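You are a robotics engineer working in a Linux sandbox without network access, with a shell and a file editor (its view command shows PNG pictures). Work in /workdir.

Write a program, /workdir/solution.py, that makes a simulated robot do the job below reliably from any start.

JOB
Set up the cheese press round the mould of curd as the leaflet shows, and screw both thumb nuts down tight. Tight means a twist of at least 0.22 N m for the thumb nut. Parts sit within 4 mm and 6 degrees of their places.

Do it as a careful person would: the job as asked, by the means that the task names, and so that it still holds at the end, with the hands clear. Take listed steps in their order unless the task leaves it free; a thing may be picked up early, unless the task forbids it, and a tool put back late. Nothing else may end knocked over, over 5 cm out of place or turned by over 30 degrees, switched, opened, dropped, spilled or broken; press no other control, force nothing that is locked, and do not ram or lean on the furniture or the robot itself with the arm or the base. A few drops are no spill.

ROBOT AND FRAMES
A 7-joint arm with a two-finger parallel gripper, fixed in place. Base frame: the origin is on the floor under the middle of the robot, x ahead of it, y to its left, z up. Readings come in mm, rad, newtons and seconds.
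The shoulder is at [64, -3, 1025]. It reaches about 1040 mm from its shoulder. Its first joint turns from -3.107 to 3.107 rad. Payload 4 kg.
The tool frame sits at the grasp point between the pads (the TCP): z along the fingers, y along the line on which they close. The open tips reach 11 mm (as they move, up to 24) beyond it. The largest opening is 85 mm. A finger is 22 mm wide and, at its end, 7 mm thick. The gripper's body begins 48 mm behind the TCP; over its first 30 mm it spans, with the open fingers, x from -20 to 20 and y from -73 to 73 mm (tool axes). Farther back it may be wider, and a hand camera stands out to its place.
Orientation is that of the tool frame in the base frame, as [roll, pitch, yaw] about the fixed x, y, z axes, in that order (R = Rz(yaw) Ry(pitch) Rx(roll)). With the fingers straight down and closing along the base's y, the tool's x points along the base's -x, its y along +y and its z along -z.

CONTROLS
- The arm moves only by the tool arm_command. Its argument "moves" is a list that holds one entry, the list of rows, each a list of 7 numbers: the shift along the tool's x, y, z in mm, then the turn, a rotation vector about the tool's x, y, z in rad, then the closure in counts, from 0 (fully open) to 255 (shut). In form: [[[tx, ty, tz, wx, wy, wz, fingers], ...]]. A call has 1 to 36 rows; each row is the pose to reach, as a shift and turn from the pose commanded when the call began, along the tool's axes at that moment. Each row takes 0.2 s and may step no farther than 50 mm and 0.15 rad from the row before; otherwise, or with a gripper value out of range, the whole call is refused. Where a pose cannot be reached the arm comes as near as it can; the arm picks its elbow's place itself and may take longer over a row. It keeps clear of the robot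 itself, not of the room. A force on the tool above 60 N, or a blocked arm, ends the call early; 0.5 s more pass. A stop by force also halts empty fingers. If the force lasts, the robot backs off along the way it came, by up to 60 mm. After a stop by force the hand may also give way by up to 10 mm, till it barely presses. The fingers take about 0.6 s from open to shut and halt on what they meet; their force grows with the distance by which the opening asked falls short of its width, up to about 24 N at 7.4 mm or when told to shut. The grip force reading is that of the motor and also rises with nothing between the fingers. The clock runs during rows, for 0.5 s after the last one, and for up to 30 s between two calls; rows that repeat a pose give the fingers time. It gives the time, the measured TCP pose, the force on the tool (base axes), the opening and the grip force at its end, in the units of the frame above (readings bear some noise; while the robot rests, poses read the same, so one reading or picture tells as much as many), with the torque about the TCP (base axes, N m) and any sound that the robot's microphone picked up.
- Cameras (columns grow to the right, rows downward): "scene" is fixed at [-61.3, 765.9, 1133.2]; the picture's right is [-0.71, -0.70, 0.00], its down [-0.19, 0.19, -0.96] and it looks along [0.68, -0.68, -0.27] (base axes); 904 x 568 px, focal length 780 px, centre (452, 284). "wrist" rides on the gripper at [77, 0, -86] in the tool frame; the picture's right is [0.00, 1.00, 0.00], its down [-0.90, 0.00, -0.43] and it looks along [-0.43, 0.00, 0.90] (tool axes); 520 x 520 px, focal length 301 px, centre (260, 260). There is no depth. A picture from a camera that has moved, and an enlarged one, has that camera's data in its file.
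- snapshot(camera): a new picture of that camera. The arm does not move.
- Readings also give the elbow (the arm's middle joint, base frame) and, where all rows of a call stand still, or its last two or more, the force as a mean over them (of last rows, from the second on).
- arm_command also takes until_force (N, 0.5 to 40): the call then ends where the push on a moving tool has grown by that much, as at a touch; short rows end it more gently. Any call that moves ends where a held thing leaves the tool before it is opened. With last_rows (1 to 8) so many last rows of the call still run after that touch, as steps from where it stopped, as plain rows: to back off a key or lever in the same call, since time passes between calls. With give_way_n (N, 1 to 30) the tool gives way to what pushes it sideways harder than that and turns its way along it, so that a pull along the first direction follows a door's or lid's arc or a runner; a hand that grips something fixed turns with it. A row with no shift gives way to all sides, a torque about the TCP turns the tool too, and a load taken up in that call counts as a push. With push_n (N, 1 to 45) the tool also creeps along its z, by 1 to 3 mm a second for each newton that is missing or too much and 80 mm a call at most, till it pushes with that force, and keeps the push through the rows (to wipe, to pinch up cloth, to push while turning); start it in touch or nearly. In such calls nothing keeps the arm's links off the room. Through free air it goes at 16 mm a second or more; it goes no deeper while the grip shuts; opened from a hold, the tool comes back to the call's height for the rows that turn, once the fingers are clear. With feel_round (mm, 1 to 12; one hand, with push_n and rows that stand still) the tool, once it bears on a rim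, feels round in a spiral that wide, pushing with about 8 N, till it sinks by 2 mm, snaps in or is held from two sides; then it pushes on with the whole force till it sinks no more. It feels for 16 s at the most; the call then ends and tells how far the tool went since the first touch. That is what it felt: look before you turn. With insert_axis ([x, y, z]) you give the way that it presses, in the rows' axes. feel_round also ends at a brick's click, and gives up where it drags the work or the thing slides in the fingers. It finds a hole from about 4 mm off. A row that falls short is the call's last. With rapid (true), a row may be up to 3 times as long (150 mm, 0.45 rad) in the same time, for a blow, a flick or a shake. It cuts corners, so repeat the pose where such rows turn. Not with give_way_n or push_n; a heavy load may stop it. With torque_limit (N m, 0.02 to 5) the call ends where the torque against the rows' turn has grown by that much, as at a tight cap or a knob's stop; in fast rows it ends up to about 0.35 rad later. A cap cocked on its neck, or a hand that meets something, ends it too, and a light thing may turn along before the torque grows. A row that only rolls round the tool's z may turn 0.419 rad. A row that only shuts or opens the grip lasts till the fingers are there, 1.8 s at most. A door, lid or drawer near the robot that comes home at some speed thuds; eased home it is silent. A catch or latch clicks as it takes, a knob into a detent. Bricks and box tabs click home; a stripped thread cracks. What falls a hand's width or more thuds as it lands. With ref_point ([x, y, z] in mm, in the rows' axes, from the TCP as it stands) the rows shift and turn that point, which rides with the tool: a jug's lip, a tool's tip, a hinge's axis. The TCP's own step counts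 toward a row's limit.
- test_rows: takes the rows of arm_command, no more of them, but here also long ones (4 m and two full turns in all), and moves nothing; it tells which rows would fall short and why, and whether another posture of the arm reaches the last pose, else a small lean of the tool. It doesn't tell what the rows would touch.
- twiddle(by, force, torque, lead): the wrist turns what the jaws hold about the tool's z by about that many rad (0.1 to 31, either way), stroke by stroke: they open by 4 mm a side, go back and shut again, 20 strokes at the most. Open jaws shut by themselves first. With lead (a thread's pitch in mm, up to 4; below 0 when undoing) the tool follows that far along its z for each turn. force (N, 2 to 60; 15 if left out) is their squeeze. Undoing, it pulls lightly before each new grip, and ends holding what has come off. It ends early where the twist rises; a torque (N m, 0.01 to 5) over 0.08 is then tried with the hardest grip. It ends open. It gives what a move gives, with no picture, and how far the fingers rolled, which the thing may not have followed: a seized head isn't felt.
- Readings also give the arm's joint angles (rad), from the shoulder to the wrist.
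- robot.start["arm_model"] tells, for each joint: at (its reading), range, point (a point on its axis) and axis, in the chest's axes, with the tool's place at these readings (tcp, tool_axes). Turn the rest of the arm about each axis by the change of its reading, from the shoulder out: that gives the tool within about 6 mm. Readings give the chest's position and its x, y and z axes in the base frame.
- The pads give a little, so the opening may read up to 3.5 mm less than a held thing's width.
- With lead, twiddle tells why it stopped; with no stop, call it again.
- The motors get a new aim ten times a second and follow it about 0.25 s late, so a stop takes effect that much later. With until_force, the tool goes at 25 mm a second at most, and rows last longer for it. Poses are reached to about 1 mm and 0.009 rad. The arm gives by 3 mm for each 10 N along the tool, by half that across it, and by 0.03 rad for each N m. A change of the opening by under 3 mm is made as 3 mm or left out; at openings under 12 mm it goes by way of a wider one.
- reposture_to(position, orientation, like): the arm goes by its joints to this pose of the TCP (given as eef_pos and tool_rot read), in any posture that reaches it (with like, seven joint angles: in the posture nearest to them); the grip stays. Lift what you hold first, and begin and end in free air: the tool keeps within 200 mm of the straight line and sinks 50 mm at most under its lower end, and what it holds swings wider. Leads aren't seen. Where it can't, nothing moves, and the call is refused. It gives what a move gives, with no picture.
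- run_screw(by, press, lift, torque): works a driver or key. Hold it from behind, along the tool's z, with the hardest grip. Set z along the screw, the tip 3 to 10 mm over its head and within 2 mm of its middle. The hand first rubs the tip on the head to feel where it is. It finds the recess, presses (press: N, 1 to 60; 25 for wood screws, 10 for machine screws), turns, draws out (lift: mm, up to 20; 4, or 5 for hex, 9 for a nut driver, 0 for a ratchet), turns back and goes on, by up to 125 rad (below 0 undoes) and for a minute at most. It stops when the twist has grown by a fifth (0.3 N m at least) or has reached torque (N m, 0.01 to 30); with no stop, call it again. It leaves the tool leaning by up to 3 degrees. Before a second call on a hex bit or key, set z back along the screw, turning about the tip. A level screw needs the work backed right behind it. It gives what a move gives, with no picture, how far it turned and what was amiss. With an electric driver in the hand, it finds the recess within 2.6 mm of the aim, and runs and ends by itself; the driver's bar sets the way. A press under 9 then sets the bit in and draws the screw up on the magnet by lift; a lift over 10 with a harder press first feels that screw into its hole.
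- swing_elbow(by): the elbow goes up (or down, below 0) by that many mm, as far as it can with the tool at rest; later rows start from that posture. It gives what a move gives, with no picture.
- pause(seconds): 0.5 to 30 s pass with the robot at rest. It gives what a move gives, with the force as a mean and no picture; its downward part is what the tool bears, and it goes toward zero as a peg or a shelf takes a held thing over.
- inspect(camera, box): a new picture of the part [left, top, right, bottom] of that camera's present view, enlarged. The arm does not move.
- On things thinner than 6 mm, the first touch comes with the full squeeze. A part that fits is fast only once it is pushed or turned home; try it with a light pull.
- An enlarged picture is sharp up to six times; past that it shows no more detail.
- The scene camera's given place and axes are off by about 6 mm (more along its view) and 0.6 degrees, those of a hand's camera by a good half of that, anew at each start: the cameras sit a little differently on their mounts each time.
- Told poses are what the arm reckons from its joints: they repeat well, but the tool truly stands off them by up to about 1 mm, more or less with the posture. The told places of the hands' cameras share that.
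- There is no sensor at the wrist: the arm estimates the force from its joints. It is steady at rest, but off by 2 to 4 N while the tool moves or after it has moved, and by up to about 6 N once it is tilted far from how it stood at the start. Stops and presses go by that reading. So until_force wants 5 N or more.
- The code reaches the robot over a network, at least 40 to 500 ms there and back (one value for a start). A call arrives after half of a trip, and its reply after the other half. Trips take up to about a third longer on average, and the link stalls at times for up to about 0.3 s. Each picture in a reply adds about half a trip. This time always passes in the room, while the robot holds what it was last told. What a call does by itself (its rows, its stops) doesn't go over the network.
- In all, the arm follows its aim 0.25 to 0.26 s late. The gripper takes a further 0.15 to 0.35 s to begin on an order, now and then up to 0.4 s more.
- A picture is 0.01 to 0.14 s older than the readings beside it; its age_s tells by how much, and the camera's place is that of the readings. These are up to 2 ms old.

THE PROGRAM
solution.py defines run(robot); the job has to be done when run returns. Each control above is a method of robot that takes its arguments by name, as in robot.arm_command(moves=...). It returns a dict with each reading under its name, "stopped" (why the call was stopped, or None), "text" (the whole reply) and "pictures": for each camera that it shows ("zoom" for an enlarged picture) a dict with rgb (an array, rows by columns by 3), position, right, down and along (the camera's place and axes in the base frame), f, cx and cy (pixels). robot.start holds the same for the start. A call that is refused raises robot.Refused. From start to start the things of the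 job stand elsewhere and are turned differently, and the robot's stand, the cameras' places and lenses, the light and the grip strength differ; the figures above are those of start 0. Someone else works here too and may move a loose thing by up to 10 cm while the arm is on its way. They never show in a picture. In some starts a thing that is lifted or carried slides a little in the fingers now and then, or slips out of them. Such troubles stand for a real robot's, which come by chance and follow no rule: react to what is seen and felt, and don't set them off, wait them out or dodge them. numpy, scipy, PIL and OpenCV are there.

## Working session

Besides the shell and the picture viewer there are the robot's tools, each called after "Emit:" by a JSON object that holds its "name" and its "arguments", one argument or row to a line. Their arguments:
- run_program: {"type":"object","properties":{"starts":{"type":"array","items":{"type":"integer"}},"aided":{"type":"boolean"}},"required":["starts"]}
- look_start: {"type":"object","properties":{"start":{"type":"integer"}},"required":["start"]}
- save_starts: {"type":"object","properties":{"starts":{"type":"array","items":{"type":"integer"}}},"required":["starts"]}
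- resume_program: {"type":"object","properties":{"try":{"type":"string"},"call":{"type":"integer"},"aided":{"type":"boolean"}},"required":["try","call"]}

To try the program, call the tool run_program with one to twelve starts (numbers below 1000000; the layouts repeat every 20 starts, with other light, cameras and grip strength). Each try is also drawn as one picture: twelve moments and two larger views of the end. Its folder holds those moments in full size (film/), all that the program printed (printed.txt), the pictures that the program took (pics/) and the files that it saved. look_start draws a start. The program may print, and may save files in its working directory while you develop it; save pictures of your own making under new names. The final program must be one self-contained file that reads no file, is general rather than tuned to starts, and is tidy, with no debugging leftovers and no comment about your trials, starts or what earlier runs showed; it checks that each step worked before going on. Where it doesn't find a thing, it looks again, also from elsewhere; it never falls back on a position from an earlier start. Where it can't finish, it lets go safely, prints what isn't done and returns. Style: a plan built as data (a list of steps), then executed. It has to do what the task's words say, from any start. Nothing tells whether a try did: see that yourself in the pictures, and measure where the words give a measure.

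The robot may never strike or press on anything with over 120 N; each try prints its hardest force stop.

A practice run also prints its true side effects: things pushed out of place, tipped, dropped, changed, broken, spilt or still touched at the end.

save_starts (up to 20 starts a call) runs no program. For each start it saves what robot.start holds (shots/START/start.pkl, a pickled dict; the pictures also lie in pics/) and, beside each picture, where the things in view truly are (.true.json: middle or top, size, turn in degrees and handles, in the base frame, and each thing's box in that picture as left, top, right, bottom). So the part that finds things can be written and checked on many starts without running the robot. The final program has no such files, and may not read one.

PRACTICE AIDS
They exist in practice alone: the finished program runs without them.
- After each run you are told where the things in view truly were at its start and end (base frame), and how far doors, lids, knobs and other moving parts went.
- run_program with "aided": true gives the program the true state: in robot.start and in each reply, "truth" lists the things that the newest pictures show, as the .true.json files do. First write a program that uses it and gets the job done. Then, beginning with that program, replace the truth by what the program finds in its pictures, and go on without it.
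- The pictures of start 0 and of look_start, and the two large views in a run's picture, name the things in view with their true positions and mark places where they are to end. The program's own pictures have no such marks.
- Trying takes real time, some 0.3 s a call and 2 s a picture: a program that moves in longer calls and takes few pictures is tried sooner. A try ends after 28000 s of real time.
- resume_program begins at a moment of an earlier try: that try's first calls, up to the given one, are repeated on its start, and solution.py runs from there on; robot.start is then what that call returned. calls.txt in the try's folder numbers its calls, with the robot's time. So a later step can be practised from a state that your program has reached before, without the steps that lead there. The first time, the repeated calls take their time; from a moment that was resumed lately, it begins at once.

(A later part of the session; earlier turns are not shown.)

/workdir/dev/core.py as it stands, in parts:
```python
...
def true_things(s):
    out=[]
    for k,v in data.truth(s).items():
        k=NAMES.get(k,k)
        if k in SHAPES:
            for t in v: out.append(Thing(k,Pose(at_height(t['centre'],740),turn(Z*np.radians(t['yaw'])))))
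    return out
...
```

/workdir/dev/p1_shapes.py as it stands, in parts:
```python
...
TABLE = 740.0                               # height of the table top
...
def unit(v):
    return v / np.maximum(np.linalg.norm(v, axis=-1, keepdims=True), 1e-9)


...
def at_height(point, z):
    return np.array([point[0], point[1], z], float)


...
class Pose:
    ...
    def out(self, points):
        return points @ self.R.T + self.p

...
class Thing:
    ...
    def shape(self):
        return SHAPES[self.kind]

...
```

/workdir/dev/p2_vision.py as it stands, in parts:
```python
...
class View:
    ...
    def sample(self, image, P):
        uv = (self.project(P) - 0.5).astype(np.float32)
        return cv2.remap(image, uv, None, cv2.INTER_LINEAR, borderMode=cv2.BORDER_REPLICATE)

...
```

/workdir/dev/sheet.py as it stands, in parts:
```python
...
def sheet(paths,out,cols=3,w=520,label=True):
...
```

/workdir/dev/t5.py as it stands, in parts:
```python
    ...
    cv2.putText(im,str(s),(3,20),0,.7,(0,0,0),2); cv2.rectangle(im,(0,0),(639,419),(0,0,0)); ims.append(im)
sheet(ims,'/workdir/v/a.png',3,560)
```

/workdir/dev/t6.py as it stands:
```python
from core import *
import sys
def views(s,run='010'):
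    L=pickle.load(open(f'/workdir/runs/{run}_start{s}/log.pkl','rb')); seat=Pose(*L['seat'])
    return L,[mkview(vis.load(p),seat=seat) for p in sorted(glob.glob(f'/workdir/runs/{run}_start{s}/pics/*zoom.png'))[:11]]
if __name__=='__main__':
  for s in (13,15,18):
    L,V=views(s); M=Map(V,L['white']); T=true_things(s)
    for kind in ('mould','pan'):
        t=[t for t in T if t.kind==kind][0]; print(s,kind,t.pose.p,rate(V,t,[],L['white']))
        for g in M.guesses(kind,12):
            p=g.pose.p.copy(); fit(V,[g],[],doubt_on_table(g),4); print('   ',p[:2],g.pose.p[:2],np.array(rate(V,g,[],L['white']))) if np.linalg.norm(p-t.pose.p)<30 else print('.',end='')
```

```bash
cd /workdir/dev; cat > t7.py <<'EOF'
from t6 import *
def stereo(a,b,step=2.0):
    along=unit(at_height(b.camera.p-a.camera.p,0)); base=np.linalg.norm(b.camera.p-a.camera.p); H=a.camera.p[2]-TABLE
    u,v=np.meshgrid(np.arange(-560,560,step),np.arange(-400,400,step))
    P=at_height((a.camera.p+b.camera.p)/2,TABLE)+u[...,None]*along+v[...,None]*np.cross(Z,along)
    free=[w.sample(w.free,P)>.9 for w in (a,b)]
    ims=[w.sample(w.rgb,P)*f[...,None] for w,f in zip((a,b),free)]
    sg=cv2.StereoSGBM_create(-8,144,7,8*3*49,48*3*49,1,31,12,200,2,cv2.STEREO_SGBM_MODE_SGBM_3WAY)
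    d=sg.compute(*ims)/16
    r,c=np.nonzero((d>=-7)&free[0]); dd=d[r,c]; ok=free[1][r,np.clip(np.int32(c-dd),0,P.shape[1]-1)]
    r,c,dd=r[ok],c[ok],dd[ok]*step
    return P[r,c]+(a.camera.p-P[r,c])*(dd/(dd+base))[:,None]
ims=[]
for s in (0,4,7,10,11,13,14,15,16,17,18,19):
    L,V=views(s); T=true_things(s); t0=time.time()
    P=np.vstack([stereo(a,b) for a,b in zip(V,V[1:]) if abs(a.camera.p[0]-b.camera.p[0])<100]); P=P[P[:,2]>752]; P=P[np.argsort(P[:,2])]
    im=np.full((420,640,3),255,np.uint8); f=lambda p:(int((680-p[1])/2.1),int((1120-p[0])/2.1))
    for t in T:
        for p in t.pose.out(t.shape.hull): cv2.circle(im,f(p),1,(180,180,180),-1)
    c=cv2.applyColorMap(np.uint8(np.clip((P[:,2:]-740)/280*255,0,255)),cv2.COLORMAP_JET)[:,0]
    im[np.clip(np.int32((1120-P[:,0])/2.1),0,419),np.clip(np.int32((680-P[:,1])/2.1),0,639)]=c
    cv2.putText(im,str(s),(3,20),0,.7,(0,0,0),2); cv2.rectangle(im,(0,0),(639,419),(0,0,0)); ims.append(im)
print(time.time()-t0)
sheet(ims,'/workdir/v/a.png',3,600)
EOF
python3 t7.py
```

```text
0.5893197059631348
```

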